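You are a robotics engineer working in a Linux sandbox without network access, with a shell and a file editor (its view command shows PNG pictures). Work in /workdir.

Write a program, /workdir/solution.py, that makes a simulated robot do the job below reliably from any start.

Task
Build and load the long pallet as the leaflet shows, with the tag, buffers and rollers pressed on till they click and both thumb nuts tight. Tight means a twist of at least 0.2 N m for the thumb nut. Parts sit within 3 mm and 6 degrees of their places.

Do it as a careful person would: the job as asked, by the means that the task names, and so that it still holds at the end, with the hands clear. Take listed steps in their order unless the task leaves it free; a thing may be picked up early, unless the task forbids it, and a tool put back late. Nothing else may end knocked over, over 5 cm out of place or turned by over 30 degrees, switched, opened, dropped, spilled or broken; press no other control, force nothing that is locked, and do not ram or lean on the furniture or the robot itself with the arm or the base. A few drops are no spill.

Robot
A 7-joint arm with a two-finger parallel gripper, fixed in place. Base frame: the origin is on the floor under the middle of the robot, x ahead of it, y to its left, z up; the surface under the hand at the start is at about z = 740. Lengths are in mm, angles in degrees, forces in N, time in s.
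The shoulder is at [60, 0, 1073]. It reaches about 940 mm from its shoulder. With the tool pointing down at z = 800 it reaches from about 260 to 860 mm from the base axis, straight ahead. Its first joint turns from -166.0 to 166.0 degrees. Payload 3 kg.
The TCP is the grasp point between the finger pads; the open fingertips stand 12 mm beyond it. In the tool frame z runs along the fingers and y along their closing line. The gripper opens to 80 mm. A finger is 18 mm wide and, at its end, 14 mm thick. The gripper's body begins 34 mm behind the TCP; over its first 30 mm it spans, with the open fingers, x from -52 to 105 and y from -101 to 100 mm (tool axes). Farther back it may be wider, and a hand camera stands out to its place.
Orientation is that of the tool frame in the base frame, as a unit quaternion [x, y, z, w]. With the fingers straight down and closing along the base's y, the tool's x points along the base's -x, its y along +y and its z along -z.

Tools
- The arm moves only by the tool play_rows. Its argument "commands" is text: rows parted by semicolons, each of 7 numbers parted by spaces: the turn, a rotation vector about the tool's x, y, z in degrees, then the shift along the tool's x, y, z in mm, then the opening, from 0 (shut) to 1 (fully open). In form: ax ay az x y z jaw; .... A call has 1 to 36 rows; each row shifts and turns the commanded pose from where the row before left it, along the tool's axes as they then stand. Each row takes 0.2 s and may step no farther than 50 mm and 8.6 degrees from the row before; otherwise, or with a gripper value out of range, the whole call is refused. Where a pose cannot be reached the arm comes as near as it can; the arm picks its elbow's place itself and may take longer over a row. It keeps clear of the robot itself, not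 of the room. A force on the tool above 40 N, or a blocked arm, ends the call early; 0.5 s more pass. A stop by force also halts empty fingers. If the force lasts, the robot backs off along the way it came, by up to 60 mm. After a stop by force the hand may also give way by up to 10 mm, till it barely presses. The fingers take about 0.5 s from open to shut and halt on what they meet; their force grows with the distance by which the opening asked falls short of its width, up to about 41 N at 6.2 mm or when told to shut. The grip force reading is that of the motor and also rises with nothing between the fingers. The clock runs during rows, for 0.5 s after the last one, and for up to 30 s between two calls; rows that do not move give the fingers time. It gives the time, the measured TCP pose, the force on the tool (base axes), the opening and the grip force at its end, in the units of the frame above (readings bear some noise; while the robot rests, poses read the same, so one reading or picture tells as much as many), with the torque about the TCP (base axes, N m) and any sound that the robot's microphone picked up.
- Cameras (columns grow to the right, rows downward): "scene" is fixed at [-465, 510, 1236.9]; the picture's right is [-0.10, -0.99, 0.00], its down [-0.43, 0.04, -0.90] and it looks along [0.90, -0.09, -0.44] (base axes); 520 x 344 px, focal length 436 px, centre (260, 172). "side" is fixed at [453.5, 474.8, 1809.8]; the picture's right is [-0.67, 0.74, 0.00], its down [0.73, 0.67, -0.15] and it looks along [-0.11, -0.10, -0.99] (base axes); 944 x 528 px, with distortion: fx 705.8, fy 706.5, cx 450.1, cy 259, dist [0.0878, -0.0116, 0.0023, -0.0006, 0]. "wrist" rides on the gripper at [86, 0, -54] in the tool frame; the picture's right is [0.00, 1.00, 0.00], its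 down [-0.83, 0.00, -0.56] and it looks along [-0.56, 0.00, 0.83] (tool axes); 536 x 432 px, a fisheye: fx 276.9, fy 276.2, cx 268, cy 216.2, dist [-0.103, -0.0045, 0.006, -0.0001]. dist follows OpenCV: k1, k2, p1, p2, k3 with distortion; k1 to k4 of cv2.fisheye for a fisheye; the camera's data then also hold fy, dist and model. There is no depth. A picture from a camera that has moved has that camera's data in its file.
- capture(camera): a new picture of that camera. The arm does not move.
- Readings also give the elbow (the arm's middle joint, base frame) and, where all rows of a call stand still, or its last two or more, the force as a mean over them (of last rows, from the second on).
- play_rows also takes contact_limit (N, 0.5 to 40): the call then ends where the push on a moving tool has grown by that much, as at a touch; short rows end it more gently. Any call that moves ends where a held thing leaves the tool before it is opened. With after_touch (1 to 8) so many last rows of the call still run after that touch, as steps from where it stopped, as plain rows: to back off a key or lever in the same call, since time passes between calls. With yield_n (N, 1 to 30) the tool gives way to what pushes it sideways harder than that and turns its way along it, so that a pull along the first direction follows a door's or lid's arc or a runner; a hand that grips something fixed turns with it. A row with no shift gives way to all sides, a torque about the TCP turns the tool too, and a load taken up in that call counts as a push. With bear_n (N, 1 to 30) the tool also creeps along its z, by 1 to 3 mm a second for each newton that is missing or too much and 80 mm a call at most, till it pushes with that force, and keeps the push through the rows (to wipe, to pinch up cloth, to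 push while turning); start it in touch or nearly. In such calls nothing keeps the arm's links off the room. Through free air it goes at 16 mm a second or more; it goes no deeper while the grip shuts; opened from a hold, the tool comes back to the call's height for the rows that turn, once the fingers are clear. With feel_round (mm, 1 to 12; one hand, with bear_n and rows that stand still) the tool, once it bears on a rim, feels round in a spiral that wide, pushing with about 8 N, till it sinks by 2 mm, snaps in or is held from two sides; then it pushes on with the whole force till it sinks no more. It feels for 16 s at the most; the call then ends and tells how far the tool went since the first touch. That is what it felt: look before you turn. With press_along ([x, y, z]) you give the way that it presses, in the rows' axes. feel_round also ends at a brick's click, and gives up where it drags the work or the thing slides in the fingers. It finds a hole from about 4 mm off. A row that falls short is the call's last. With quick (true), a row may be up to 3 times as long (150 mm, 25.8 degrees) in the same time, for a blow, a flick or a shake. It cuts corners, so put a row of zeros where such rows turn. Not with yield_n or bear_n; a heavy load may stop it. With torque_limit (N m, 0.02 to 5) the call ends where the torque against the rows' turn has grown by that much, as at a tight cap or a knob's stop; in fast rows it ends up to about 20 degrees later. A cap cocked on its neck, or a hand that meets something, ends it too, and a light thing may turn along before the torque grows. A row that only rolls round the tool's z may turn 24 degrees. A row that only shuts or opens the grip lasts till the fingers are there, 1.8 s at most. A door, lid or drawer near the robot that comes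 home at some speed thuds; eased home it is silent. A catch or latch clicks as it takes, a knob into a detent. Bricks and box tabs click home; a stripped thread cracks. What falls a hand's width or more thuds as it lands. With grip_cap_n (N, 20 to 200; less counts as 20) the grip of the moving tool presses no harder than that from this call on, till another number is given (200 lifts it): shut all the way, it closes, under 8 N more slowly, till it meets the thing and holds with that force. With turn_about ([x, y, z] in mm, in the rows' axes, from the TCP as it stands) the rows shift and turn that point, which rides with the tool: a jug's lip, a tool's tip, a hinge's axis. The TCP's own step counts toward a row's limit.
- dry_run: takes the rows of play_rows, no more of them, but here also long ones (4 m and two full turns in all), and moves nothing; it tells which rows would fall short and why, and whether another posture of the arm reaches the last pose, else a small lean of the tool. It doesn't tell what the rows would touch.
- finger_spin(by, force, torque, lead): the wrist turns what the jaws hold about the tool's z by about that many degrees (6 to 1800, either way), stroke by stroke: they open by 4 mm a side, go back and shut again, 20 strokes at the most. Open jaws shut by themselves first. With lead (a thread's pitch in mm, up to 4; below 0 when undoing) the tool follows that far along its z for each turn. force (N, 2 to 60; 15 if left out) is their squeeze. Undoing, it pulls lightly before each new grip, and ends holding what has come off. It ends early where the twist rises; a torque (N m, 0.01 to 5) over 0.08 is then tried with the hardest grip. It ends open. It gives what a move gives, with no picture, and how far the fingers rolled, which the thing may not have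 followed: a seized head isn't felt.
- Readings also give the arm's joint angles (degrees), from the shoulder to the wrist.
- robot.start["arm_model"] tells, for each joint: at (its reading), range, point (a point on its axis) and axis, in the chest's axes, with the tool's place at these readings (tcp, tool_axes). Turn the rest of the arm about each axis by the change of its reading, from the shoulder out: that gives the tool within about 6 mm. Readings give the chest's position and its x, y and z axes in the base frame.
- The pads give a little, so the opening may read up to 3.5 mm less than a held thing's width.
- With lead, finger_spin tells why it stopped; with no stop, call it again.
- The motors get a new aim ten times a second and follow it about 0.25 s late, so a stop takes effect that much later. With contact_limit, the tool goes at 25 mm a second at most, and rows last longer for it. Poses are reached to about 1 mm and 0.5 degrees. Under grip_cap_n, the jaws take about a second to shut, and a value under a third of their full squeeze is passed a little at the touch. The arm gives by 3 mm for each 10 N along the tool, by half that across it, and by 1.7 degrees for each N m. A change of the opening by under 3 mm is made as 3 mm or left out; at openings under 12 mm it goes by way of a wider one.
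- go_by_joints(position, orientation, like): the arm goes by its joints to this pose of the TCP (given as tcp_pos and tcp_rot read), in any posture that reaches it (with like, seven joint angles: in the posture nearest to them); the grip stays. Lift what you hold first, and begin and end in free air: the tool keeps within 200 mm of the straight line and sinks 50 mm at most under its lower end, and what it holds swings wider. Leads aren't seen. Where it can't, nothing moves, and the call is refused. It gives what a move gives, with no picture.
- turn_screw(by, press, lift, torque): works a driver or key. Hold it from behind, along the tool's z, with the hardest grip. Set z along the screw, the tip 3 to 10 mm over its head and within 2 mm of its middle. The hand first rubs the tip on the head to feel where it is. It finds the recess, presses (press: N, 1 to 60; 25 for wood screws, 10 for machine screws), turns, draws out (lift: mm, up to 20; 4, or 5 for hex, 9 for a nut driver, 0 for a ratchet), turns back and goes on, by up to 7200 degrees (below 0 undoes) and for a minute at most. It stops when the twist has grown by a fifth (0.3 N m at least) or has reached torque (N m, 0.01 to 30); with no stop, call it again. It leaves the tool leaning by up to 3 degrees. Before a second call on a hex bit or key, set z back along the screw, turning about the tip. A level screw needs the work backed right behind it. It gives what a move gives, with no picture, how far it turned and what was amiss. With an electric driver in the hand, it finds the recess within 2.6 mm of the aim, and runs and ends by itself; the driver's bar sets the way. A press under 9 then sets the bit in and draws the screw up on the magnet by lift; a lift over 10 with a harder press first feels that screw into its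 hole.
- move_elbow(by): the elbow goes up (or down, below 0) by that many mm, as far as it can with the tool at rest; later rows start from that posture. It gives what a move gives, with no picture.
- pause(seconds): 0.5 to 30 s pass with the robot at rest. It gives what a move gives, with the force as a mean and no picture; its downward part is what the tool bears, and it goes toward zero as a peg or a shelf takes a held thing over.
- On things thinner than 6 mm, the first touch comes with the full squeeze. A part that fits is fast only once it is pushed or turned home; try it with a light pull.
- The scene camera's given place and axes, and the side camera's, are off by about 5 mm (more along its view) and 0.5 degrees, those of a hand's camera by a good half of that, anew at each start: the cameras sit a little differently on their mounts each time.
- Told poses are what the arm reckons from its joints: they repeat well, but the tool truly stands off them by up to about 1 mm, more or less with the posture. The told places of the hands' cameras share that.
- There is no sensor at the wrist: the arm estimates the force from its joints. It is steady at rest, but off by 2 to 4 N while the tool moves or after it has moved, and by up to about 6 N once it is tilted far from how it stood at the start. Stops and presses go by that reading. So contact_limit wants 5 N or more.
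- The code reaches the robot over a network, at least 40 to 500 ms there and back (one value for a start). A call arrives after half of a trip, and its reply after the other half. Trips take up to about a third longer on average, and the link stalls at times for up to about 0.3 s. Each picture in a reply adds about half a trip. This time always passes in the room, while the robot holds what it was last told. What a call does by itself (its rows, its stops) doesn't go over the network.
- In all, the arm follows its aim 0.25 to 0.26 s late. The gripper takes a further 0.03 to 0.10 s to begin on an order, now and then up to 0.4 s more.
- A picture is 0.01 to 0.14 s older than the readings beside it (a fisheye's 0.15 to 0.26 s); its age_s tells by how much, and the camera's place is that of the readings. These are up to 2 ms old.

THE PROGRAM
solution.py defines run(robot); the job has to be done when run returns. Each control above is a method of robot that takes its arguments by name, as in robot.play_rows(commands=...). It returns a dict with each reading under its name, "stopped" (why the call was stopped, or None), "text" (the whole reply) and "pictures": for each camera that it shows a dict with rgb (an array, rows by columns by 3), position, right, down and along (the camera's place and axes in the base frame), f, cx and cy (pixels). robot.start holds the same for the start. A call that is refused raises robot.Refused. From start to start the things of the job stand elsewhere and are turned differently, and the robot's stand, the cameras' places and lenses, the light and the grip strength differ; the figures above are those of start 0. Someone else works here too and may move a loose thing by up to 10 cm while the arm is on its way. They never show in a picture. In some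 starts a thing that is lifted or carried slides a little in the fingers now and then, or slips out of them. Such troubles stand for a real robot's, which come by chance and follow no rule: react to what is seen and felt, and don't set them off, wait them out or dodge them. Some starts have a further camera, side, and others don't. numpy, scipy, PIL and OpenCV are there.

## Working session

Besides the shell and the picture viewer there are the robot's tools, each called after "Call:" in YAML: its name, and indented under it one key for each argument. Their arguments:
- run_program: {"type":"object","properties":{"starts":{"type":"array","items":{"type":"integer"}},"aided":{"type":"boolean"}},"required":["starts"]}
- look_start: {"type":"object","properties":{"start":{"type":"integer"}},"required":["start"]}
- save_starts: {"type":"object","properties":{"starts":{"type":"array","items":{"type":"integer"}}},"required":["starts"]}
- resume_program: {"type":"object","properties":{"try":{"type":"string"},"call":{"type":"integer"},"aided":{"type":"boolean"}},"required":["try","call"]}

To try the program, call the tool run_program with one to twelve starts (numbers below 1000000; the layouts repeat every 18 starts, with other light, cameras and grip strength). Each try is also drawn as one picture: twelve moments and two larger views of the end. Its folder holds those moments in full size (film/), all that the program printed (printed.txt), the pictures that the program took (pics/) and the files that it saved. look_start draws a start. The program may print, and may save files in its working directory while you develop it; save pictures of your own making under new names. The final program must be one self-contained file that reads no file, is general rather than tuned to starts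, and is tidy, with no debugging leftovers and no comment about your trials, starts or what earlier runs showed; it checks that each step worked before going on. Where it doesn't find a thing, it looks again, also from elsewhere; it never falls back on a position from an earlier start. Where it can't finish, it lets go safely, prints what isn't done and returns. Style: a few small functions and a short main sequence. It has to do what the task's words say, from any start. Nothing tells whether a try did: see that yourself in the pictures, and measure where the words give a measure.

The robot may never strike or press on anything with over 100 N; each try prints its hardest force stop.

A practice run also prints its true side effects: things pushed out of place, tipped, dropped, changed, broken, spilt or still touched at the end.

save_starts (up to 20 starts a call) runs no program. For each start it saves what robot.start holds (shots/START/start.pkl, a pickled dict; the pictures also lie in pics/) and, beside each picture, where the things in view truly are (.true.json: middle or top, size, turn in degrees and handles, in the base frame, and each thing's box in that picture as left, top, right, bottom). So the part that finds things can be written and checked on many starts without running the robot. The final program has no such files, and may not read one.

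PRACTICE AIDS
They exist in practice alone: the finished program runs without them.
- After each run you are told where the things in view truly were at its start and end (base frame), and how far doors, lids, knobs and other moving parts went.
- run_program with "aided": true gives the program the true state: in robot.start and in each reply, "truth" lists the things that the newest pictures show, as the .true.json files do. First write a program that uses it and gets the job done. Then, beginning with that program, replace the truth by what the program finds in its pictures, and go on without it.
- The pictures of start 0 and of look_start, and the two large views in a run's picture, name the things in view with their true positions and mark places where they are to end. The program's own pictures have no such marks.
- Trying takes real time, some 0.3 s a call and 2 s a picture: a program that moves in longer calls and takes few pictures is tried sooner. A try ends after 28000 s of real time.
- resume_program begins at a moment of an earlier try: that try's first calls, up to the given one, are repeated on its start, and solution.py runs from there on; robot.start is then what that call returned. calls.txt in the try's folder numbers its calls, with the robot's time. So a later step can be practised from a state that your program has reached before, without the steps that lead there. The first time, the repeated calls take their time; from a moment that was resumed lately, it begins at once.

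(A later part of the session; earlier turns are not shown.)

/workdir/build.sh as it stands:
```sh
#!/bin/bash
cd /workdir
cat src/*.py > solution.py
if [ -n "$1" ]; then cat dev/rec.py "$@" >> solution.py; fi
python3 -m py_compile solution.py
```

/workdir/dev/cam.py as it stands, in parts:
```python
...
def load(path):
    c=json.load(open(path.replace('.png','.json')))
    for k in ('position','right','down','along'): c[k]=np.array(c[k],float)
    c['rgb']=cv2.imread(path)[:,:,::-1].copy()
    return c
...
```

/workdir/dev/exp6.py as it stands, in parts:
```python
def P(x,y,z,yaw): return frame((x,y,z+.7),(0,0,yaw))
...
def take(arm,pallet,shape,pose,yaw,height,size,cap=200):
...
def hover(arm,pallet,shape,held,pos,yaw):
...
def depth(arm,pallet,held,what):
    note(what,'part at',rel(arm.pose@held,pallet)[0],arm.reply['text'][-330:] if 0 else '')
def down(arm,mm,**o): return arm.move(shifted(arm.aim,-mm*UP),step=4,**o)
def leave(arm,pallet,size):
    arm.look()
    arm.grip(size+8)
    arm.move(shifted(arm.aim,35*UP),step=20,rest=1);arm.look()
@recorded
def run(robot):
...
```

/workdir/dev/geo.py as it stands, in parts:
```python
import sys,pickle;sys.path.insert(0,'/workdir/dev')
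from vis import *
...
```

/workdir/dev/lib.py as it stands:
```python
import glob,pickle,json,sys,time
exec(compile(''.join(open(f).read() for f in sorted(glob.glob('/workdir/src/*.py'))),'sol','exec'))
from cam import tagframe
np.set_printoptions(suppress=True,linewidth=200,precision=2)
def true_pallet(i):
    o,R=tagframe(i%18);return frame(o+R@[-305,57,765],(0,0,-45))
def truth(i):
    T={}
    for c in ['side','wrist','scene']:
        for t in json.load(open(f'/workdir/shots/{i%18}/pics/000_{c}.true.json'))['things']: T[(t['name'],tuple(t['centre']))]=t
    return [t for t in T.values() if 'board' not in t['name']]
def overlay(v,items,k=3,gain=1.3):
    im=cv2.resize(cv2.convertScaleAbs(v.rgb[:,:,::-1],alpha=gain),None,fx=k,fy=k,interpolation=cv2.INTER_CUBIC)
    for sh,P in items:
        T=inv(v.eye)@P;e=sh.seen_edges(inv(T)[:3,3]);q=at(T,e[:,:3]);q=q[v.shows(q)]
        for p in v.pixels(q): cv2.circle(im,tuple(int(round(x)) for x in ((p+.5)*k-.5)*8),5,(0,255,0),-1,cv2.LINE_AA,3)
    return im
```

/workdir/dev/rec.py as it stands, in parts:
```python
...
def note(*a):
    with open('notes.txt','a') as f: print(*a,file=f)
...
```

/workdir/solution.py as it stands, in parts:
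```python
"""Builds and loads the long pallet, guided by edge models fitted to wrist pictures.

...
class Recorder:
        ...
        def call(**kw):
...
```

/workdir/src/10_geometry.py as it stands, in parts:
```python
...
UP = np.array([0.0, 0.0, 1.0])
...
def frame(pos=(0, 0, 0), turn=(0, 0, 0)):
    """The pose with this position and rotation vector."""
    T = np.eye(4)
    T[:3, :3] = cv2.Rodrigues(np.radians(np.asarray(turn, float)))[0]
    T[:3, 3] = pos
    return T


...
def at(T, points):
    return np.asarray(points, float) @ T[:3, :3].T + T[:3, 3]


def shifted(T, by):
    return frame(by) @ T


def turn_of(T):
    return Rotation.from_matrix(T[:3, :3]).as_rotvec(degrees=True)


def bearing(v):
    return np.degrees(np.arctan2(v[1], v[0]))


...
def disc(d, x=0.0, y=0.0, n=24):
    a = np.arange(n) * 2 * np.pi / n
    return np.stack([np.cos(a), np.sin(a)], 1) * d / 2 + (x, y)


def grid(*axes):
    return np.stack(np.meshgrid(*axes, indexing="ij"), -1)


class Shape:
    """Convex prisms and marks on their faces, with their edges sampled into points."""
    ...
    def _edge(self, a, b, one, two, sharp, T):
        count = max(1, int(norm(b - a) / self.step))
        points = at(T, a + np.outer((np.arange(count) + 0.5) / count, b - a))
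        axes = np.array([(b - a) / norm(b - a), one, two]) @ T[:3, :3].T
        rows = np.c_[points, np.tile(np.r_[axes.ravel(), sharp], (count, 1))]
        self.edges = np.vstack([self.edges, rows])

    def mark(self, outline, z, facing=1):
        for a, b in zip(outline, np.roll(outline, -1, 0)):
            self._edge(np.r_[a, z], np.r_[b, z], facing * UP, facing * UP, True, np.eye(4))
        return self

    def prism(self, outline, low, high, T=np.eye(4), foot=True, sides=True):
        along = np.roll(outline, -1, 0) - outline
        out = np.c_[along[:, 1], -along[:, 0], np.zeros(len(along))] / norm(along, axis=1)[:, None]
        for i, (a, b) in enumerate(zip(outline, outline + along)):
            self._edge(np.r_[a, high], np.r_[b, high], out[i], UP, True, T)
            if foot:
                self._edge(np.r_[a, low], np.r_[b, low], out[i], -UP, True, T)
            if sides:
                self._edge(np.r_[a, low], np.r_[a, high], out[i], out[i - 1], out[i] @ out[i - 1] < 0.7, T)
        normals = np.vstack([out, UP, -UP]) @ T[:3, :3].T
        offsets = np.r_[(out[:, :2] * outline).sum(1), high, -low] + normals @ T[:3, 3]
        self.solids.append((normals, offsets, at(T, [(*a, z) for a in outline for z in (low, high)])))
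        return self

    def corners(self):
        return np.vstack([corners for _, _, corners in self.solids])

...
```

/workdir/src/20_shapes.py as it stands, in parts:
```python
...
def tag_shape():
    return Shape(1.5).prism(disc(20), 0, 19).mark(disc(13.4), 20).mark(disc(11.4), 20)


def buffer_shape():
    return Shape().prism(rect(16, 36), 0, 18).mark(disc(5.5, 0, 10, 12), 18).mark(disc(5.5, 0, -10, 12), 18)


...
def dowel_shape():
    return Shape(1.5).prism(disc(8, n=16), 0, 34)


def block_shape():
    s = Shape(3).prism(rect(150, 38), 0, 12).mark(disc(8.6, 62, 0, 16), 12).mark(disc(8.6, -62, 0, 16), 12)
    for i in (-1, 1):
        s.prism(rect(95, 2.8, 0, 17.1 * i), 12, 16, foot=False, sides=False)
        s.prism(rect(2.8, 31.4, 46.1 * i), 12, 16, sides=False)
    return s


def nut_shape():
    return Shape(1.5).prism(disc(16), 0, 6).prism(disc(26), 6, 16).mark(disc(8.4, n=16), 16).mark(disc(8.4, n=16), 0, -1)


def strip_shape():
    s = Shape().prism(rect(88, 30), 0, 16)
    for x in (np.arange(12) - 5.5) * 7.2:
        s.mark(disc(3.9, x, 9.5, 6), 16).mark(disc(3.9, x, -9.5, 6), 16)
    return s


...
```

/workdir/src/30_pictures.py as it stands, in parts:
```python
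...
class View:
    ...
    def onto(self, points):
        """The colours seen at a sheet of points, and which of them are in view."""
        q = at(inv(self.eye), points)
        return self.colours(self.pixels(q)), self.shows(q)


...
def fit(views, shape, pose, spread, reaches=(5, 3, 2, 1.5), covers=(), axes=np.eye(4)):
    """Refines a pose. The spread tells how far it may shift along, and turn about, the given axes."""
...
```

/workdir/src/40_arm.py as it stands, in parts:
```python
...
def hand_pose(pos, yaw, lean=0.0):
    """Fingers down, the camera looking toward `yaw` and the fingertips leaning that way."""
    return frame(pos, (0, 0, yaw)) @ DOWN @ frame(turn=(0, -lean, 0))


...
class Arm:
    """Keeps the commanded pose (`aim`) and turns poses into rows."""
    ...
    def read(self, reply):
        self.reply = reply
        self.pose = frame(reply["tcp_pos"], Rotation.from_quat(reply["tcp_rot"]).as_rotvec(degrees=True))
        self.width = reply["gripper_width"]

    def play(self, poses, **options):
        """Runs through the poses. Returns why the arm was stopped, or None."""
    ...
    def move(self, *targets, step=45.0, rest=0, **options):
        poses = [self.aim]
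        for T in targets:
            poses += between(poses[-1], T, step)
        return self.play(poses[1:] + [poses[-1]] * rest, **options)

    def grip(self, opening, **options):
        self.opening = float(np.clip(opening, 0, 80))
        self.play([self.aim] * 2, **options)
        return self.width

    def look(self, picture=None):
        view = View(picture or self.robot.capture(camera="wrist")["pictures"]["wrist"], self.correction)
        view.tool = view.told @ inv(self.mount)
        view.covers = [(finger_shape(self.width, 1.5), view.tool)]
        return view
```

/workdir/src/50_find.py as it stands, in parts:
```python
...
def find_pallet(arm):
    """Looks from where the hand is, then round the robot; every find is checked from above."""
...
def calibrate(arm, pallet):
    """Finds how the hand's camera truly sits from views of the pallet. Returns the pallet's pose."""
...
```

```bash
cd /workdir && python3 - <<'E'
s=open('dev/exp6.py').read()
s=s[:s.index('@recorded')]
s=s.replace("arm.move(shifted(arm.aim,35*UP),step=20,rest=1);arm.look()","arm.move(shifted(arm.aim,40*UP),step=20,rest=1);arm.aim=arm.pose;arm.look()")
s+='''def feel(arm,pallet,held,n,r=2):
    arm.play([arm.aim]*3,bear_n=n,feel_round=r);depth(arm,pallet,held,'feel')
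def thumb(arm,pallet,pos,yaw,opening,n):
    arm.grip(opening)
    arm.move(hand_pose(at(pallet,pos)+15*UP,yaw),step=20,rest=1)
    down(arm,8,contact_limit=6);depth(arm,pallet,frame((0,0,11.7)),'thumb touch')
    arm.play([arm.aim]*12,bear_n=n);depth(arm,pallet,frame((0,0,11.7)),'thumb')
    arm.move(shifted(arm.aim,40*UP),step=20,rest=1);arm.aim=arm.pose;arm.look()
@recorded
def run(robot):
    arm=Arm(robot)
    pallet=calibrate(arm,find_pallet(arm))
    Y=bearing(pallet[:3,1])
    s=tag_shape();held=take(arm,pallet,s,P(656,211,748,0),Y-90,23,20)
    held=hover(arm,pallet,s,held,(-94,0,4),Y-90)
    feel(arm,pallet,held,25)
    leave(arm,pallet,20)
    thumb(arm,pallet,(-94,0,14),Y-90,0,28)
    s=buffer_shape();s.flat=1;held=take(arm,pallet,s,P(517,282,748,-43),-43,18,36)
    held=hover(arm,pallet,s,held,(-122,0,17),Y-90)
    feel(arm,pallet,held,25)
    leave(arm,pallet,36)
    thumb(arm,pallet,(-124,0,19),Y-90,0,28)
    s=buffer_shape();s.flat=1;held=take(arm,pallet,s,P(558,237,748,28),28,18,36)
    held=hover(arm,pallet,s,held,(122,0,17),Y-90)
    down(arm,20,contact_limit=6);depth(arm,pallet,held,'touch')
    for n in (8,14,20,26):
        arm.play([arm.aim]*6,bear_n=n);depth(arm,pallet,held,'bear %d'%n)
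    leave(arm,pallet,36)
    s=dowel_shape();held=take(arm,pallet,s,P(571,296,748,0),Y,33,8)
    held=hover(arm,pallet,s,held,(-62,29,4),Y)
    feel(arm,pallet,held,10)
    leave(arm,pallet,8)
    s=block_shape();s.flat=1;held=take(arm,pallet,s,P(299,639,748,-47),-47,15,38)
    held=hover(arm,pallet,s,held,(0,29,29),Y-90)
    feel(arm,pallet,held,10)
    leave(arm,pallet,38)
    s=nut_shape();held=take(arm,pallet,s,P(670,300,748,0),Y,18,26)
    held=hover(arm,pallet,s,held,(62,29,28),Y)
    feel(arm,pallet,held,10)
    arm.look()
    for k in range(3):
        arm.read(robot.finger_spin(by=1000,force=15,torque=0.3,lead=1.25));arm.aim=arm.pose;note(arm.reply['wrist_torque'],arm.reply['joint angles']);depth(arm,pallet,held,'spin')
        arm.look()
    arm.opening=arm.width
    leave(arm,pallet,26)
    s=strip_shape();s.flat=1;held=take(arm,pallet,s,P(251,590,748,-48),-48,18,30)
    held=hover(arm,pallet,s,held,(0,29,20),Y-90)
    feel(arm,pallet,held,10)
    leave(arm,pallet,30)
'''
open('dev/exp8.py','w').write(s)
E
./build.sh dev/exp8.py
```

```text
(no output)
```

Call:
run_program:
  starts: [12]

```text
start 12: the program ran to its end; ended at 429 s after 143 calls; force stops 0; side effects: none; picture: runs/010_start12/film.png
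truly, at the start (base frame, mm): dowel pin middle [571.0, 296.0, 765.0], turned -45.0 degrees; nest block middle [350.0, 689.0, 756.0], turned -44.0 degrees; terminal strip middle [251.0, 590.0, 756.0], turned -48.0 degrees; dowel pin middle [610.0, 257.0, 765.0], turned -45.0 degrees; nest block middle [299.0, 639.0, 756.0], turned -47.0 degrees; terminal strip middle [223.0, 521.0, 756.0], turned 174.0 degrees; sensor flag middle [608.0, 163.0, 768.0], turned -45.0 degrees; corner roller middle [424.0, 318.0, 755.0], turned 67.0 degrees; corner roller middle [545.0, 534.0, 755.0], turned -42.0 degrees; corner roller middle [691.0, 381.0, 755.0], turned -5.0 degrees; corner roller middle [464.0, 270.0, 755.0], turned 55.0 degrees; end buffer middle [517.0, 282.0, 757.0], turned 137.0 degrees; thumb nut middle [670.0, 300.0, 756.0], turned 47.0 degrees; end buffer middle [558.0, 237.0, 757.0], turned -152.0 degrees; thumb nut middle [714.0, 101.0, 748.0], turned -138.0 degrees; data tag middle [656.0, 211.0, 758.0], turned -45.0 degrees
truly, at the end (base frame, mm): dowel pin middle [458.0, 531.0, 773.0], turned -30.0 degrees; nest block middle [350.0, 690.0, 756.0], turned -44.0 degrees; terminal strip middle [502.0, 486.0, 785.0], turned -45.0 degrees; dowel pin middle [610.0, 257.0, 765.0], turned -45.0 degrees; nest block middle [501.0, 486.0, 774.0], turned -45.0 degrees; terminal strip middle [223.0, 521.0, 756.0], turned 174.0 degrees; sensor flag middle [608.0, 163.0, 768.0], turned -45.0 degrees; corner roller middle [424.0, 318.0, 755.0], turned 67.0 degrees; corner roller middle [545.0, 534.0, 755.0], turned -42.0 degrees; corner roller middle [691.0, 381.0, 755.0], turned -5.0 degrees; corner roller middle [464.0, 270.0, 755.0], turned 55.0 degrees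; end buffer middle [395.0, 553.0, 775.0], turned 135.0 degrees; thumb nut middle [545.0, 443.0, 785.0], turned 24.0 degrees; end buffer middle [567.0, 380.0, 775.0], turned 135.0 degrees; thumb nut middle [714.0, 101.0, 748.0], turned -138.0 degrees; data tag middle [416.0, 533.0, 770.0], turned -49.0 degrees
```

```bash
cd /workdir && sed -n '16,400p' runs/010_start12/notes.txt | grep -v capture | grep -E -v '^ #[0-9]+ play [0-9]+  t.*w [0-9.]+ *$' | grep -v grip_cap | sed 's/array//g' | cut -c1-260
```

```text
seen (([ 0.69, -0.95,  0.08]), ([-0., -0., -0.])) 0.54
held [-0.25  0.01 23.37] [-0.27  0.   23.92] [-0.07  2.95  0.  ] 0.53
hover part in pallet (([-93.47,   0.1 ,   4.21]), ([ 1.8,  3.1, 45.2])) pallet (([-0.38, -0.02,  0.05]), ([-0., -0.,  0.])) 0.57 0.61 tool (([-0.04, -0.  ,  0.02]), ([-0.,  0.,  0.]))
 #26 play 3 bear_n=25 feel_round=2 t 50.8 [417.5, 528.5, 782.8] F [3.1, 3.4, -3.0] w 18.8 row 3: it sank and bears again, or is held from two sides {'went': [4.1, -5.2, -6.5]}
feel part at [-88.13  -0.13  -7.45] 
 #33 play 2 contact_limit=6 t 58.3 [413.6, 533.6, 795.9] F [0.4, 0.7, 0.2] w 0.0 row 2: changed by as much as was asked 
thumb touch part at [-94.31   0.25  17.27] 
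 #34 play 12 bear_n=28 t 61.5 [416.1, 535.2, 795.7] F [-0.7, -4.8, 28.8] w 0.0  
thumb part at [-93.71   3.29  17.08] 
seen (([-0.23, -0.22,  0.02]), ([ 0. , -0. , -0.2])) 0.77
held [-0.74  0.15 18.29] [ 0.    0.   18.28] [-0.08  1.35  0.05] 0.78
hover part in pallet (([-121.97,   -0.68,   17.11]), ([0.3, 1.7, 0.4])) pallet (([-0.53, -0.06,  0.11]), ([ 0., -0., -0.])) 0.84 0.62 tool (([ 0.15,  0.06, -0.  ]), ([-0.1,  0. , -0. ]))
 #47 play 3 bear_n=25 feel_round=2 t 83.0 [394.3, 552.2, 783.9] F [0.6, 4.3, -1.3] w 35.6 row 3: it sank and bears again, or is held from two sides {'went': [0.6, -1.7, -13.0], 'heard': 'snap'}
feel part at [-120.45   -0.13   -1.32] 
 #54 play 2 contact_limit=6 t 90.8 [392.6, 554.2, 795.7] F [1.7, 0.6, 0.2] w 0.0 row 2: changed by as much as was asked 
thumb touch part at [-123.71   -0.01   17.01] 
 #55 play 12 bear_n=28 t 94.0 [393.0, 554.6, 795.6] F [-4.2, -10.2, 27.1] w 0.0  
thumb part at [-123.74    0.56   16.91] 
seen (([ 0.08,  0.58, -0.04]), ([-0. , -0. ,  0.3])) 0.72
held [ 0.42  0.11 17.61] [ 1.04  0.   17.44] [-0.07  0.43  0.01] 0.9
hover part in pallet (([121.6 ,   0.73,  16.25]), ([-0.1,  1.1,  0. ])) pallet (([-0.04, -0.06,  0.17]), ([ 0. , -0. ,  0.1])) 0.84 0.56 tool (([-0.11, -0.36, -0.04]), ([-0.1, -0. ,  0. ]))
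 #68 play 5 contact_limit=6 t 111.9 [566.8, 380.2, 796.6] F [1.8, 0.9, 0.1] w 35.6 row 3: changed by as much as was asked 
touch part at [121.9    0.25  12.53] 
 #69 play 6 bear_n=8 t 113.9 [567.1, 380.4, 796.5] F [-1.4, -1.0, 7.6] w 35.6  
bear 8 part at [121.99   0.65  12.43] 
 #70 play 6 bear_n=14 t 115.8 [567.3, 380.6, 796.5] F [-3.4, -2.4, 13.6] w 35.6  
bear 14 part at [121.99   0.93  12.43] 
 #71 play 6 bear_n=20 t 117.8 [567.7, 379.4, 783.5] F [-5.1, -4.6, 19.9] w 35.6  {'heard': 'snap'}
bear 20 part at [123.15   0.38  -0.56] 
 #72 play 6 bear_n=26 t 119.8 [567.8, 379.4, 783.5] F [-7.1, -5.4, 25.0] w 35.6  
bear 26 part at [123.18   0.44  -0.56] 
seen (([0.4 , 0.14, 0.01]), ([-0.,  0., -0.])) 0.26
held [-0.61  0.42 32.18] [ 0.19  0.   32.79] [-0.18  0.37  0.  ] 0.73
hover part in pallet (([-62.27,  28.07,   3.49]), ([-0.3,  0.3, 45. ])) pallet (([-0.04,  0.42,  0.34]), ([ 0.1, -0.1,  0. ])) 0.59 0.57 tool (([-0.01,  0.17, -0.33]), ([-0.1, -0.1, -0. ]))
 #87 play 3 bear_n=10 feel_round=2 t 156.9 [456.9, 530.7, 788.4] F [1.2, 1.4, 8.4] w 7.0  {'went': [-0.6, -0.5, -1.0]}
feel part at [-62.12  29.54 -10.64] 
seen (([ 0.74, -0.61,  0.55]), ([-0. , -0. , -0.1])) 0.68
held [ 0.07  0.17 15.02] [-0.18  0.   15.35] [ 0.02 -0.06  0.15] 0.58
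hover part in pallet (([-0.03, 29.11, 29.2 ]), ([ 0.1,  0.1, -0.4])) pallet (([-0.07,  0.25, -0.14]), ([ 0. , -0.1,  0.1])) 0.56 0.46 tool (([ 0.16, -0.11, -0.09]), ([0. , 0.1, 0. ]))
 #102 play 3 bear_n=10 feel_round=2 t 182.8 [500.7, 486.3, 782.2] F [2.2, 3.1, -2.3] w 37.7 row 3: it sank and bears again, or is held from two sides {'went': [-0.4, -1.7, 0.0]}
feel part at [ 0.68 28.88  0.47] 
seen (([0.41, 0.66, 0.24]), ([ 0. , -0. , -0.4])) 0.65
held [ 1.02  0.18 17.69] [ 0.27  0.   18.16] [ 0.06 -0.53 -0.  ] 0.7
hover part in pallet (([62.51, 28.47, 28.22]), ([ 0.2, -0.2, 44.5])) pallet (([-0.31,  0.32,  0.3 ]), ([0.1, 0. , 0.1])) 0.82 0.57 tool (([ 0.2 ,  0.06, -0.23]), ([-0.1, -0.1,  0. ]))
 #117 play 3 bear_n=10 feel_round=2 t 207.4 [545.1, 444.3, 804.2] F [2.1, 0.9, 0.9] w 25.1 row 3: it sank and bears again, or is held from two sides {'went': [-0.2, -0.1, 0.0]}
feel part at [61.54 29.11 20.01] 
 #119 fing 1 by=1000 force=15 torque=0.3 lead=1.25 t 269.6 [544.5, 443.2, 800.3] F [0.7, 0.1, 0.0] w 39.8  {'fingers rolled': 1000.0, 'strokes': 7}
[-0.16, 0.21, -0.09] [51.2, 40.8, -9.4, 102.0, 10.3, 37.4, 92.0]
spin part at [60.87 29.65 16.13] 
 #121 fing 1 by=1000 force=15 torque=0.3 lead=1.25 t 337.5 [544.1, 443.2, 795.5] F [-0.1, 2.7, -0.6] w 38.8  {'fingers rolled': 1000.0, 'strokes': 7}
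[-0.36, 0.1, -0.08] [36.3, 41.0, 6.5, 102.3, -7.4, 36.2, 24.4]
spin part at [61.24 27.87 11.3 ] 
 #123 fing 1 by=1000 force=15 torque=0.3 lead=1.25 t 397.4 [544.5, 443.3, 794.1] F [0.5, 2.7, -0.1] w 38.7 the twist at the wrist rose to the torque asked for {'fingers rolled': 551.0, 'strokes': 8}
[-0.35, 0.02, 0.01] [38.9, 41.0, 3.8, 102.3, -4.5, 36.0, 38.5]
spin part at [61.2  28.44  9.9 ] 
seen (([ 0.29, -0.18, -0.17]), ([-0. ,  0. , -0.1])) 0.56
held [-0.48  0.15 17.25] [-0.41  0.   17.87] [ 0.16  0.02 -0.04] 0.51
hover part in pallet (([-0.07, 28.83, 20.06]), ([ 0.4,  0.5, -0.3])) pallet (([0.16, 0.2 , 0.04]), ([-0. , -0.1, -0.2])) 0.49 0.46 tool (([ 0.09, -0.05,  0.19]), ([-0. ,  0. , -0.2]))
 #139 play 3 bear_n=10 feel_round=2 t 425.0 [501.0, 485.1, 797.5] F [1.5, 1.2, -1.5] w 29.2 row 3: it sank and bears again, or is held from two sides {'went': [0.7, -2.7, -2.4]}
feel part at [ 2.31 28.23 13.66] 
```

```bash
cd /workdir
ls -la --time-style=full-iso runs/010_start12/{solution.py,log.pkl}; ls -la --time-style=full-iso solution.py; cat > dev/sheet.py <<'E'
import sys; sys.path.insert(0,'/workdir/dev')
from lib import *
# usage: sheet.py run call[,call..] [x0,y0,x1,y1] [scale]
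log=pickle.load(open(glob.glob('/workdir/runs/%s*/log.pkl'%sys.argv[1])[0],'rb'))
box=[int(v) for v in sys.argv[3].split(',')] if len(sys.argv)>3 else (0,0,536,432)
k=float(sys.argv[4]) if len(sys.argv)>4 else 1
tiles=[]
for c in sys.argv[2].split(','):
    c=int(c)
    while not log[c][2].get('pictures'): c+=1
    im=list(log[c][2]['pictures'].values())[0]['rgb'][box[1]:box[3],box[0]:box[2],::-1]
    im=cv2.resize(cv2.convertScaleAbs(im,alpha=1.25),None,fx=k,fy=k,interpolation=cv2.INTER_CUBIC)
    cv2.putText(im,'#%d'%c,(5,20),0,.7,(0,255,0),2);tiles.append(im)
n=max(1,min(len(tiles),1650//tiles[0].shape[1]))
while len(tiles)%n: tiles.append(tiles[0]*0)
cv2.imwrite('/workdir/tmp/a.png',np.vstack([np.hstack(tiles[i:i+n]) for i in range(0,len(tiles),n)]))
E
python3 dev/sheet.py 010 24,27,30,36,48,51 140,160,400,400 2
```

```text
-rw-r--r-- 1 agent agent 36926768 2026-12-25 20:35:17.903016661 +0000 runs/010_start12/log.pkl
-rw-r--r-- 1 agent agent    26763 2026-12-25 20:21:59.765151510 +0000 runs/010_start12/solution.py
-rw-r--r-- 1 agent agent 26763 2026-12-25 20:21:34.946981950 +0000 solution.py
```

View /workdir/tmp/a.png

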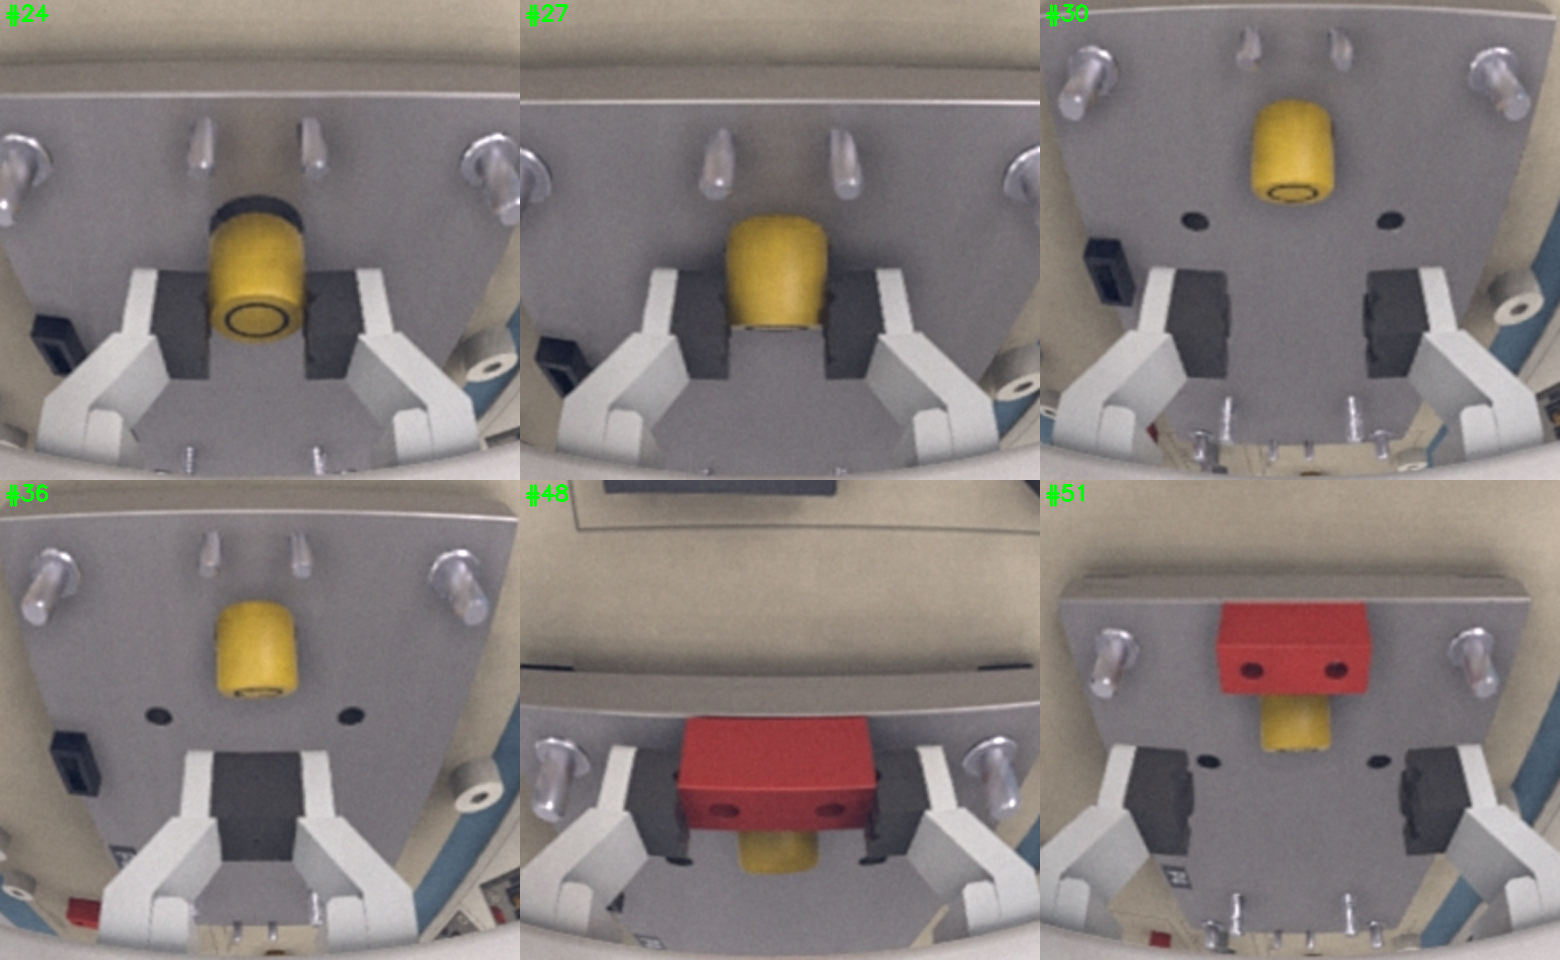

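```bash
cd /workdir && ls -la --time-style=full-iso runs/008_start0/{solution.py,log.pkl} runs/009_start0/{solution.py,log.pkl} && python3 - <<'E'
s=open('src/10_geometry.py').read()
a=s.index('    def prism(');b=s.index('    def corners(')
s=s[:a]+'''    def solid(self, rings, T=np.eye(4), foot=True, sides=True):
        """Adds the convex solid through the rings, (outline, z) from the lowest up."""
        p = np.array([np.c_[outline, np.full(len(outline), z)] for outline, z in rings])
        along = np.roll(p, -1, 1) - p
        faces = np.cross(along[:-1], p[1:] - p[:-1])
        faces /= norm(faces, axis=2)[..., None]
        for k, i in np.ndindex(p.shape[:2]):
            last = k == len(faces)
            below, above = faces[k - 1, i] if k else -UP, UP if last else faces[k, i]
            if k or foot:
                self._edge(p[k, i], p[k, i] + along[k, i], below, above, last or not k, T)
            if sides and not last:
                self._edge(p[k, i], p[k + 1, i], above, faces[k, i - 1], above @ faces[k, i - 1] < 0.7, T)
        normals = np.vstack([*faces, UP, -UP]) @ T[:3, :3].T
        offsets = np.r_[(faces * p[:-1]).sum(2).ravel(), p[-1, 0, 2], -p[0, 0, 2]] + normals @ T[:3, 3]
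        self.solids.append((normals, offsets, at(T, p.reshape(-1, 3))))
        return self

    def prism(self, outline, low, high, T=np.eye(4), **edges):
        return self.solid([(outline, low), (outline, high)], T, **edges)

    def lathe(self, *profile, n=24):
        """Adds a round solid given as (diameter, z)."""
        return self.solid([(disc(d, n=n), z) for d, z in profile])

'''+s[b:]
open('src/10_geometry.py','w').write(s)
E
cat > /tmp/z.py <<'E'
import sys; sys.path.insert(0,'/workdir/dev')
from lib import *
log=pickle.load(open('/workdir/runs/010_start12/log.pkl','rb'))
log8=pickle.load(open('/workdir/runs/008_start0/log.pkl','rb'))
tiles=[]
for L,c,box in ((log,17,(228,135,308,215)),(log,22,(228,250,308,340)),(log,79,(228,150,308,230)),(log,83,(228,240,308,330)),(log8,71,(228,150,308,230)),(log8,76,(228,240,308,330))):
    while not L[c][2].get('pictures'): c+=1
    im=L[c][2]['pictures']['wrist']['rgb'][box[1]:box[1]+110,box[0]:box[2],::-1]
    tiles.append(cv2.resize(cv2.convertScaleAbs(im,alpha=1.3),None,fx=3.4,fy=3.4,interpolation=cv2.INTER_LANCZOS4))
cv2.imwrite('/workdir/tmp/a.png',cv2.resize(np.hstack(tiles),None,fx=1,fy=1))
E
python3 /tmp/z.py
```

```text
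-rw-r--r-- 1 agent agent 34848007 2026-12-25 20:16:29.310969059 +0000 runs/008_start0/log.pkl
-rw-r--r-- 1 agent agent    26715 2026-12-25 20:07:35.043620314 +0000 runs/008_start0/solution.py
-rw-r--r-- 1 agent agent  5424795 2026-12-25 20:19:58.667438104 +0000 runs/009_start0/log.pkl
-rw-r--r-- 1 agent agent    22671 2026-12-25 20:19:35.704965300 +0000 runs/009_start0/solution.py
```

View /workdir/tmp/a.png

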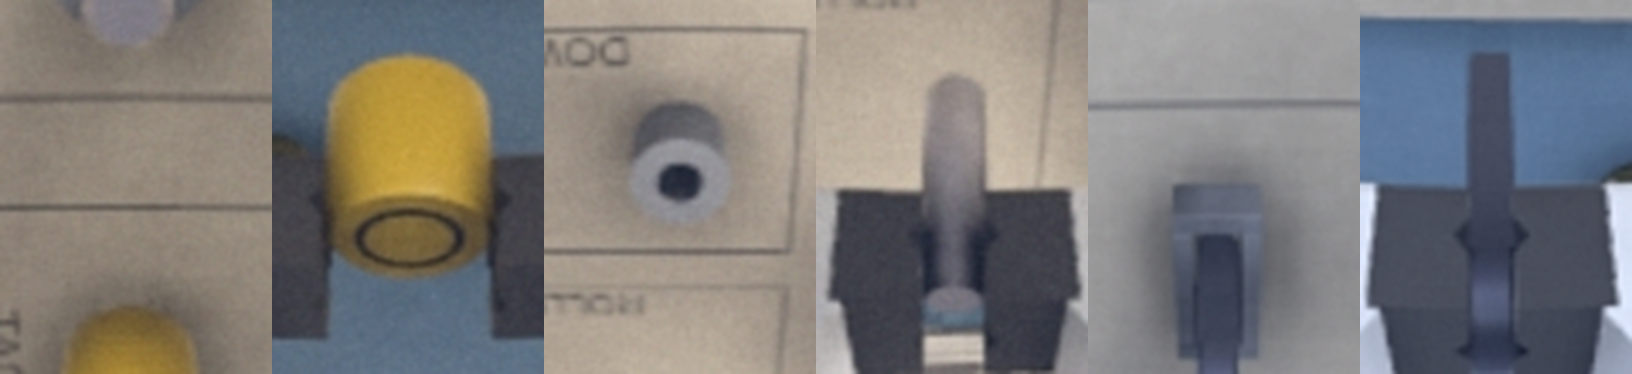

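```bash
cd /workdir && cat > /tmp/z.py <<'E'
import sys; sys.path.insert(0,'/workdir/dev')
from lib import *
import itertools
class Fake:
    def __init__(s,log): s.start=log[0][2]; s.log=log; s.i=0
    def __getattr__(s,n):
        def f(**k): s.i+=1; return s.log[s.i][2]
        return f
def replay(run):
    log=pickle.load(open(glob.glob('/workdir/runs/%s*/log.pkl'%run)[0],'rb'))
    arm=Arm(Fake(log));pallet=calibrate(arm,find_pallet(arm))
    def view(c):
        while not log[c][2].get('pictures'): c+=1
        k=c
        while 'tcp_pos' not in log[k][2]: k-=1
        arm.read(log[k][2]); return arm.look(log[c][2]['pictures']['wrist'])
    return pallet,view,arm
if __name__=='__main__':
    p10,v10,a10=replay('010');p8,v8,a8=replay('008')
    print(p10[:3,3],p8[:3,3])
    V=[v10(22),v10(24),v8(22),v8(24)]
    for top,th,bot,bh,H in ((20,.01,20,.01,20),(18,1,20,.01,20),(18,1,18,1,20),(17,1.5,17,1.5,20),(18.4,.8,18.4,.8,20),(18,2,18,2,20),(16,2,16,2,20),(18,1,17,1.5,20)):
        s=Shape(1.5).lathe((bot,0),(20,bh),(20,H-th),(top,H)).mark(disc(13.4),H).mark(disc(11.4),H)
        out=[]
        for v in V:
            h0=frame((0,0,23.3),(0,180,0))
            h,q=fit([v],s,v.tool@h0,(2,.5,2,.5,4,.5),axes=v.tool,reaches=(4,3,2,1.5,1.5))
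            h=inv(v.tool)@h; out.append('%5.2f %5.2f %5.2f q%.2f'%(h[0,3],h[2,3],turn_of(h@inv(h0))[1],q))
        print(top,th,bot,bh,' | '.join(out))
    V=[v10(83),v10(85),v8(92),v8(94)]
    for top,th in ((7.99,.01),(7,.5),(6.4,.8),(6,1),(6,2),(5,1.5)):
        s=Shape(1.5).lathe((top,0),(8,th),(8,34-th),(top,34),n=16)
        out=[]
        for v in V:
            h0=frame((0,0,32.7),(0,180,0))
            h,q=fit([v],s,v.tool@h0,(2,.5,2,.5,4,.5),axes=v.tool,reaches=(4,3,2,1.5,1.5))
            h=inv(v.tool)@h; out.append('%5.2f %5.2f %5.2f q%.2f'%(h[0,3],h[2,3],turn_of(h@inv(h0))[1],q))
        print(top,th,' | '.join(out))
E
python3 /tmp/z.py; sed -n '/^class Fake/,/return pallet,view,arm/p' /tmp/z.py >> dev/lib.py
```

```text
[480.04 466.66 766.73] [410.07 466.38 765.77]
20 0.01 20 0.01  0.71 22.55  3.91 q0.63 |  0.24 23.01  4.19 q0.63 |  0.06 23.12  3.40 q0.64 | -0.58 23.61  3.56 q0.66
18 1 20 0.01  0.72 22.05  0.94 q0.63 |  0.56 22.27  1.20 q0.61 |  0.13 22.49  0.10 q0.63 | -0.39 22.84 -0.08 q0.63
18 1 18 1  1.56 22.71  4.15 q0.61 |  1.28 22.93  3.89 q0.58 |  0.91 23.06  2.82 q0.57 |  0.64 23.09  2.28 q0.53
17 1.5 17 1.5  2.10 22.33  3.01 q0.57 |  1.97 22.40  2.89 q0.52 |  1.49 22.77  2.42 q0.56 |  1.38 22.96  2.73 q0.52
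18.4 0.8 18.4 0.8  1.56 22.32  3.59 q0.60 |  1.05 23.04  4.30 q0.59 |  0.66 23.09  3.08 q0.56 |  0.49 22.80  1.95 q0.55
18 2 18 2  1.91 22.60  4.57 q0.61 |  1.81 22.69  4.44 q0.58 |  1.28 22.87  3.07 q0.56 |  0.77 23.38  3.41 q0.55
16 2 16 2  2.35 22.13  2.34 q0.49 |  1.79 22.45  2.15 q0.43 |  1.93 22.30  1.22 q0.48 |  2.10 22.36  1.77 q0.45
18 1 17 1.5  2.19 22.45  4.67 q0.58 |  1.97 22.57  4.46 q0.54 |  1.39 22.94  3.40 q0.54 |  1.14 23.27  3.76 q0.53
7.99 0.01 -0.37 31.84 -0.10 q0.70 | -0.37 32.05  0.14 q0.58 | -1.51 31.71 -1.36 q0.60 |  2.08 32.05  4.95 q0.65
7 0.5 -0.09 32.13  0.07 q0.71 | -0.64 32.86  0.09 q0.57 | -1.75 32.45 -2.54 q0.56 |  2.48 32.12  5.01 q0.70
6.4 0.8  0.02 32.29  0.07 q0.75 | -0.26 32.84  0.65 q0.70 | -1.37 32.37 -1.56 q0.55 | -1.65 32.84 -0.03 q0.65
6 1  0.28 32.21 -0.01 q0.74 |  0.55 32.12  0.12 q0.72 | -1.03 32.25 -0.72 q0.61 | -1.22 32.56 -0.34 q0.70
6 2  0.53 32.20  0.30 q0.75 |  0.69 32.20  0.46 q0.70 | -0.59 32.13 -0.45 q0.60 | -0.89 32.33 -0.34 q0.65
5 1.5  0.43 32.56  0.09 q0.64 |  1.09 32.11  1.62 q0.54 | -0.15 31.77 -0.20 q0.55 | -0.02 31.66 -1.08 q0.66
```

```bash
cd /workdir
cat > /tmp/z.py <<'E'
import sys; sys.path.insert(0,'/workdir/dev')
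from lib import *
rows=[]
for st in (5,14,16):
    pallet,view,arm=replay('007_start%d'%st)
    rows.append(np.hstack([cv2.cvtColor(view(c).rgb.astype(np.uint8),cv2.COLOR_RGB2BGR)[:400] for c in (arm.robot.i+4,arm.robot.i+8,arm.robot.i+10)]))
cv2.imwrite('/workdir/tmp/a.png',np.vstack(rows))
E
python3 /tmp/z.py
```

```text
(no output)
```

View /workdir/tmp/a.png

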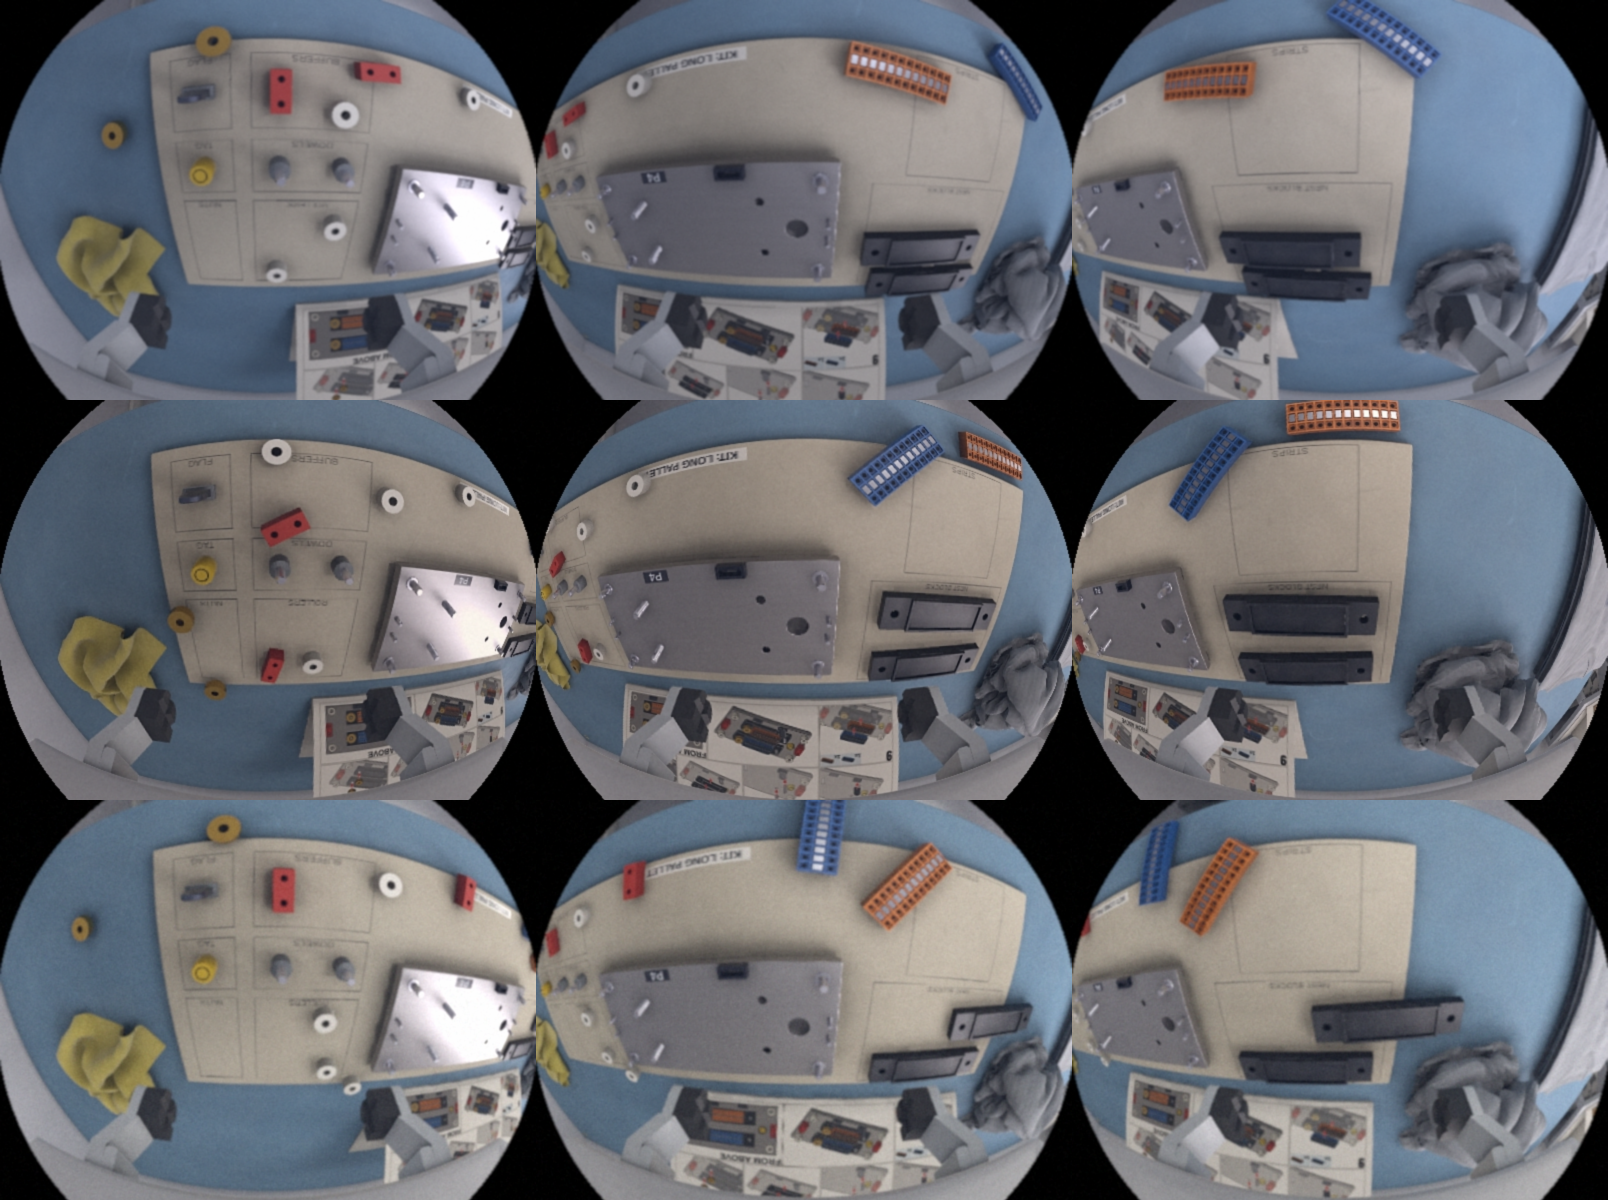

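```bash
cd /workdir && cat > /tmp/z.py <<'E'
import sys; sys.path.insert(0,'/workdir/dev')
from lib import *
data={}
for st in (0,4,5,13,14,16):
    pallet,view,arm=replay('007_start%d'%st);i0=arm.robot.i
    V=[view(i0+2*k+1) for k in range(5)]
    data[st]=(pallet,V,arm.correction,arm.mount)
    pts=at(pallet,grid(np.arange(-150,151,10),np.arange(-130,-85,10),[-18])[:,:,0])
    c,s=V[2].onto(pts);board=np.median(c[s],0)
    print(st,pallet[:3,3],turn_of(pallet),'board',board)
    def F(c):
        f=np.log((c+8)/(board+8));return np.stack([f[...,0]-f[...,1],f[...,2]-f[...,1],f[...,1]],-1)
    out={}
    for t in truth(st):
        P=frame(t['centre'],(0,0,t['yaw']));sz=np.array(t['size'],float)
        pts=at(P,grid(np.linspace(-.33,.33,9)*sz[0],np.linspace(-.33,.33,9)*sz[1],[sz[2]*.35])[:,:,0])
        for v in V:
            c,s=v.onto(pts)
            if s.all() and norm((v.eye-P)[:2,3])<150:
                m=np.median(F(c).reshape(-1,3),0);n=t['name'].split()[1]
                if n=='strip': n='orange' if m[0]>0 else 'blue'
                out.setdefault(n,[]).append(m)
    for n,(x,y,z) in dict(table=(420,-100,-26),plate=(0,0,0),holder=(185+7,-57,-3),board2=(-280,-90,-18),board3=(320,40,-18)).items():
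        for v in V:
            c,s=v.onto(at(pallet,grid(x+np.arange(-1,2),y+np.arange(-1,2),[z])[:,:,0]))
            if s.all() and norm((v.eye[:3,3]-at(pallet,(x,y,z)))[:2])<150: out.setdefault(n,[]).append(np.median(F(c).reshape(-1,3),0))
    data[st]+=(out,)
for n in data[0][4]:
    a=np.vstack([d[4].get(n,np.zeros((0,3))) for d in data.values()]);print('%-8s'%n,len(a),a.mean(0),a.std(0),a.min(0),a.max(0))
E
python3 /tmp/z.py
```

```text
0 [410.09 466.39 765.7 ] [ -0.22   0.07 -45.06] board [154.69 153.55 153.25]
4 [409.62 607.67 765.11] [ -0.2    0.29 -45.15] board [155.36 138.88 123.9 ]
5 [480.39 537.28 765.67] [ -0.03   0.05 -45.06] board [155.16 148.3  143.95]
13 [480.24 537.53 765.84] [ -0.12   0.14 -45.17] board [168.23 158.08 151.77]
14 [480.55 607.72 766.13] [ -0.17   0.1  -45.03] board [157.53 146.16 134.96]
16 [340.39 537.24 766.66] [ -0.02   0.1  -44.93] board [185.44 176.4  162.43]
pin      17 [-0.02  0.12 -0.29] [0.01 0.01 0.07] [-0.03  0.1  -0.43] [-0.    0.14 -0.17]
orange   7 [ 0.38 -0.19 -0.5 ] [0.04 0.04 0.15] [ 0.31 -0.25 -0.76] [ 0.42 -0.15 -0.27]
block    2 [-0.08  0.22 -0.93] [0.01 0.02 0.09] [-0.09  0.2  -1.02] [-0.07  0.23 -0.84]
blue     4 [-0.33  0.45 -0.6 ] [0.06 0.05 0.19] [-0.4  0.4 -0.8] [-0.26  0.5  -0.36]
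flag     12 [-0.08  0.23 -0.77] [0.01 0.01 0.1 ] [-0.09  0.21 -0.95] [-0.06  0.24 -0.58]
roller   18 [-0.03  0.06  0.14] [0.  0.  0.1] [-0.03  0.05 -0.03] [-0.03  0.06  0.3 ]
buffer   16 [ 0.72  0.1  -0.86] [0.05 0.01 0.12] [ 0.64  0.08 -1.02] [ 0.78  0.13 -0.61]
nut      11 [ 0.13 -0.4  -0.35] [0.02 0.05 0.3 ] [ 0.08 -0.52 -0.58] [ 0.15 -0.36  0.39]
tag      12 [ 0.11 -0.64 -0.22] [0.   0.03 0.09] [ 0.11 -0.71 -0.35] [ 0.12 -0.6  -0.06]
table    6 [-0.25  0.24 -0.49] [0.   0.01 0.09] [-0.25  0.23 -0.58] [-0.24  0.25 -0.34]
holder   12 [-0.06  0.13 -0.61] [0.01 0.01 0.05] [-0.08  0.11 -0.72] [-0.04  0.15 -0.5 ]
board2   6 [ 0.04 -0.   -0.14] [0.05 0.   0.27] [ 0.   -0.01 -0.56] [0.11 0.01 0.09]
```

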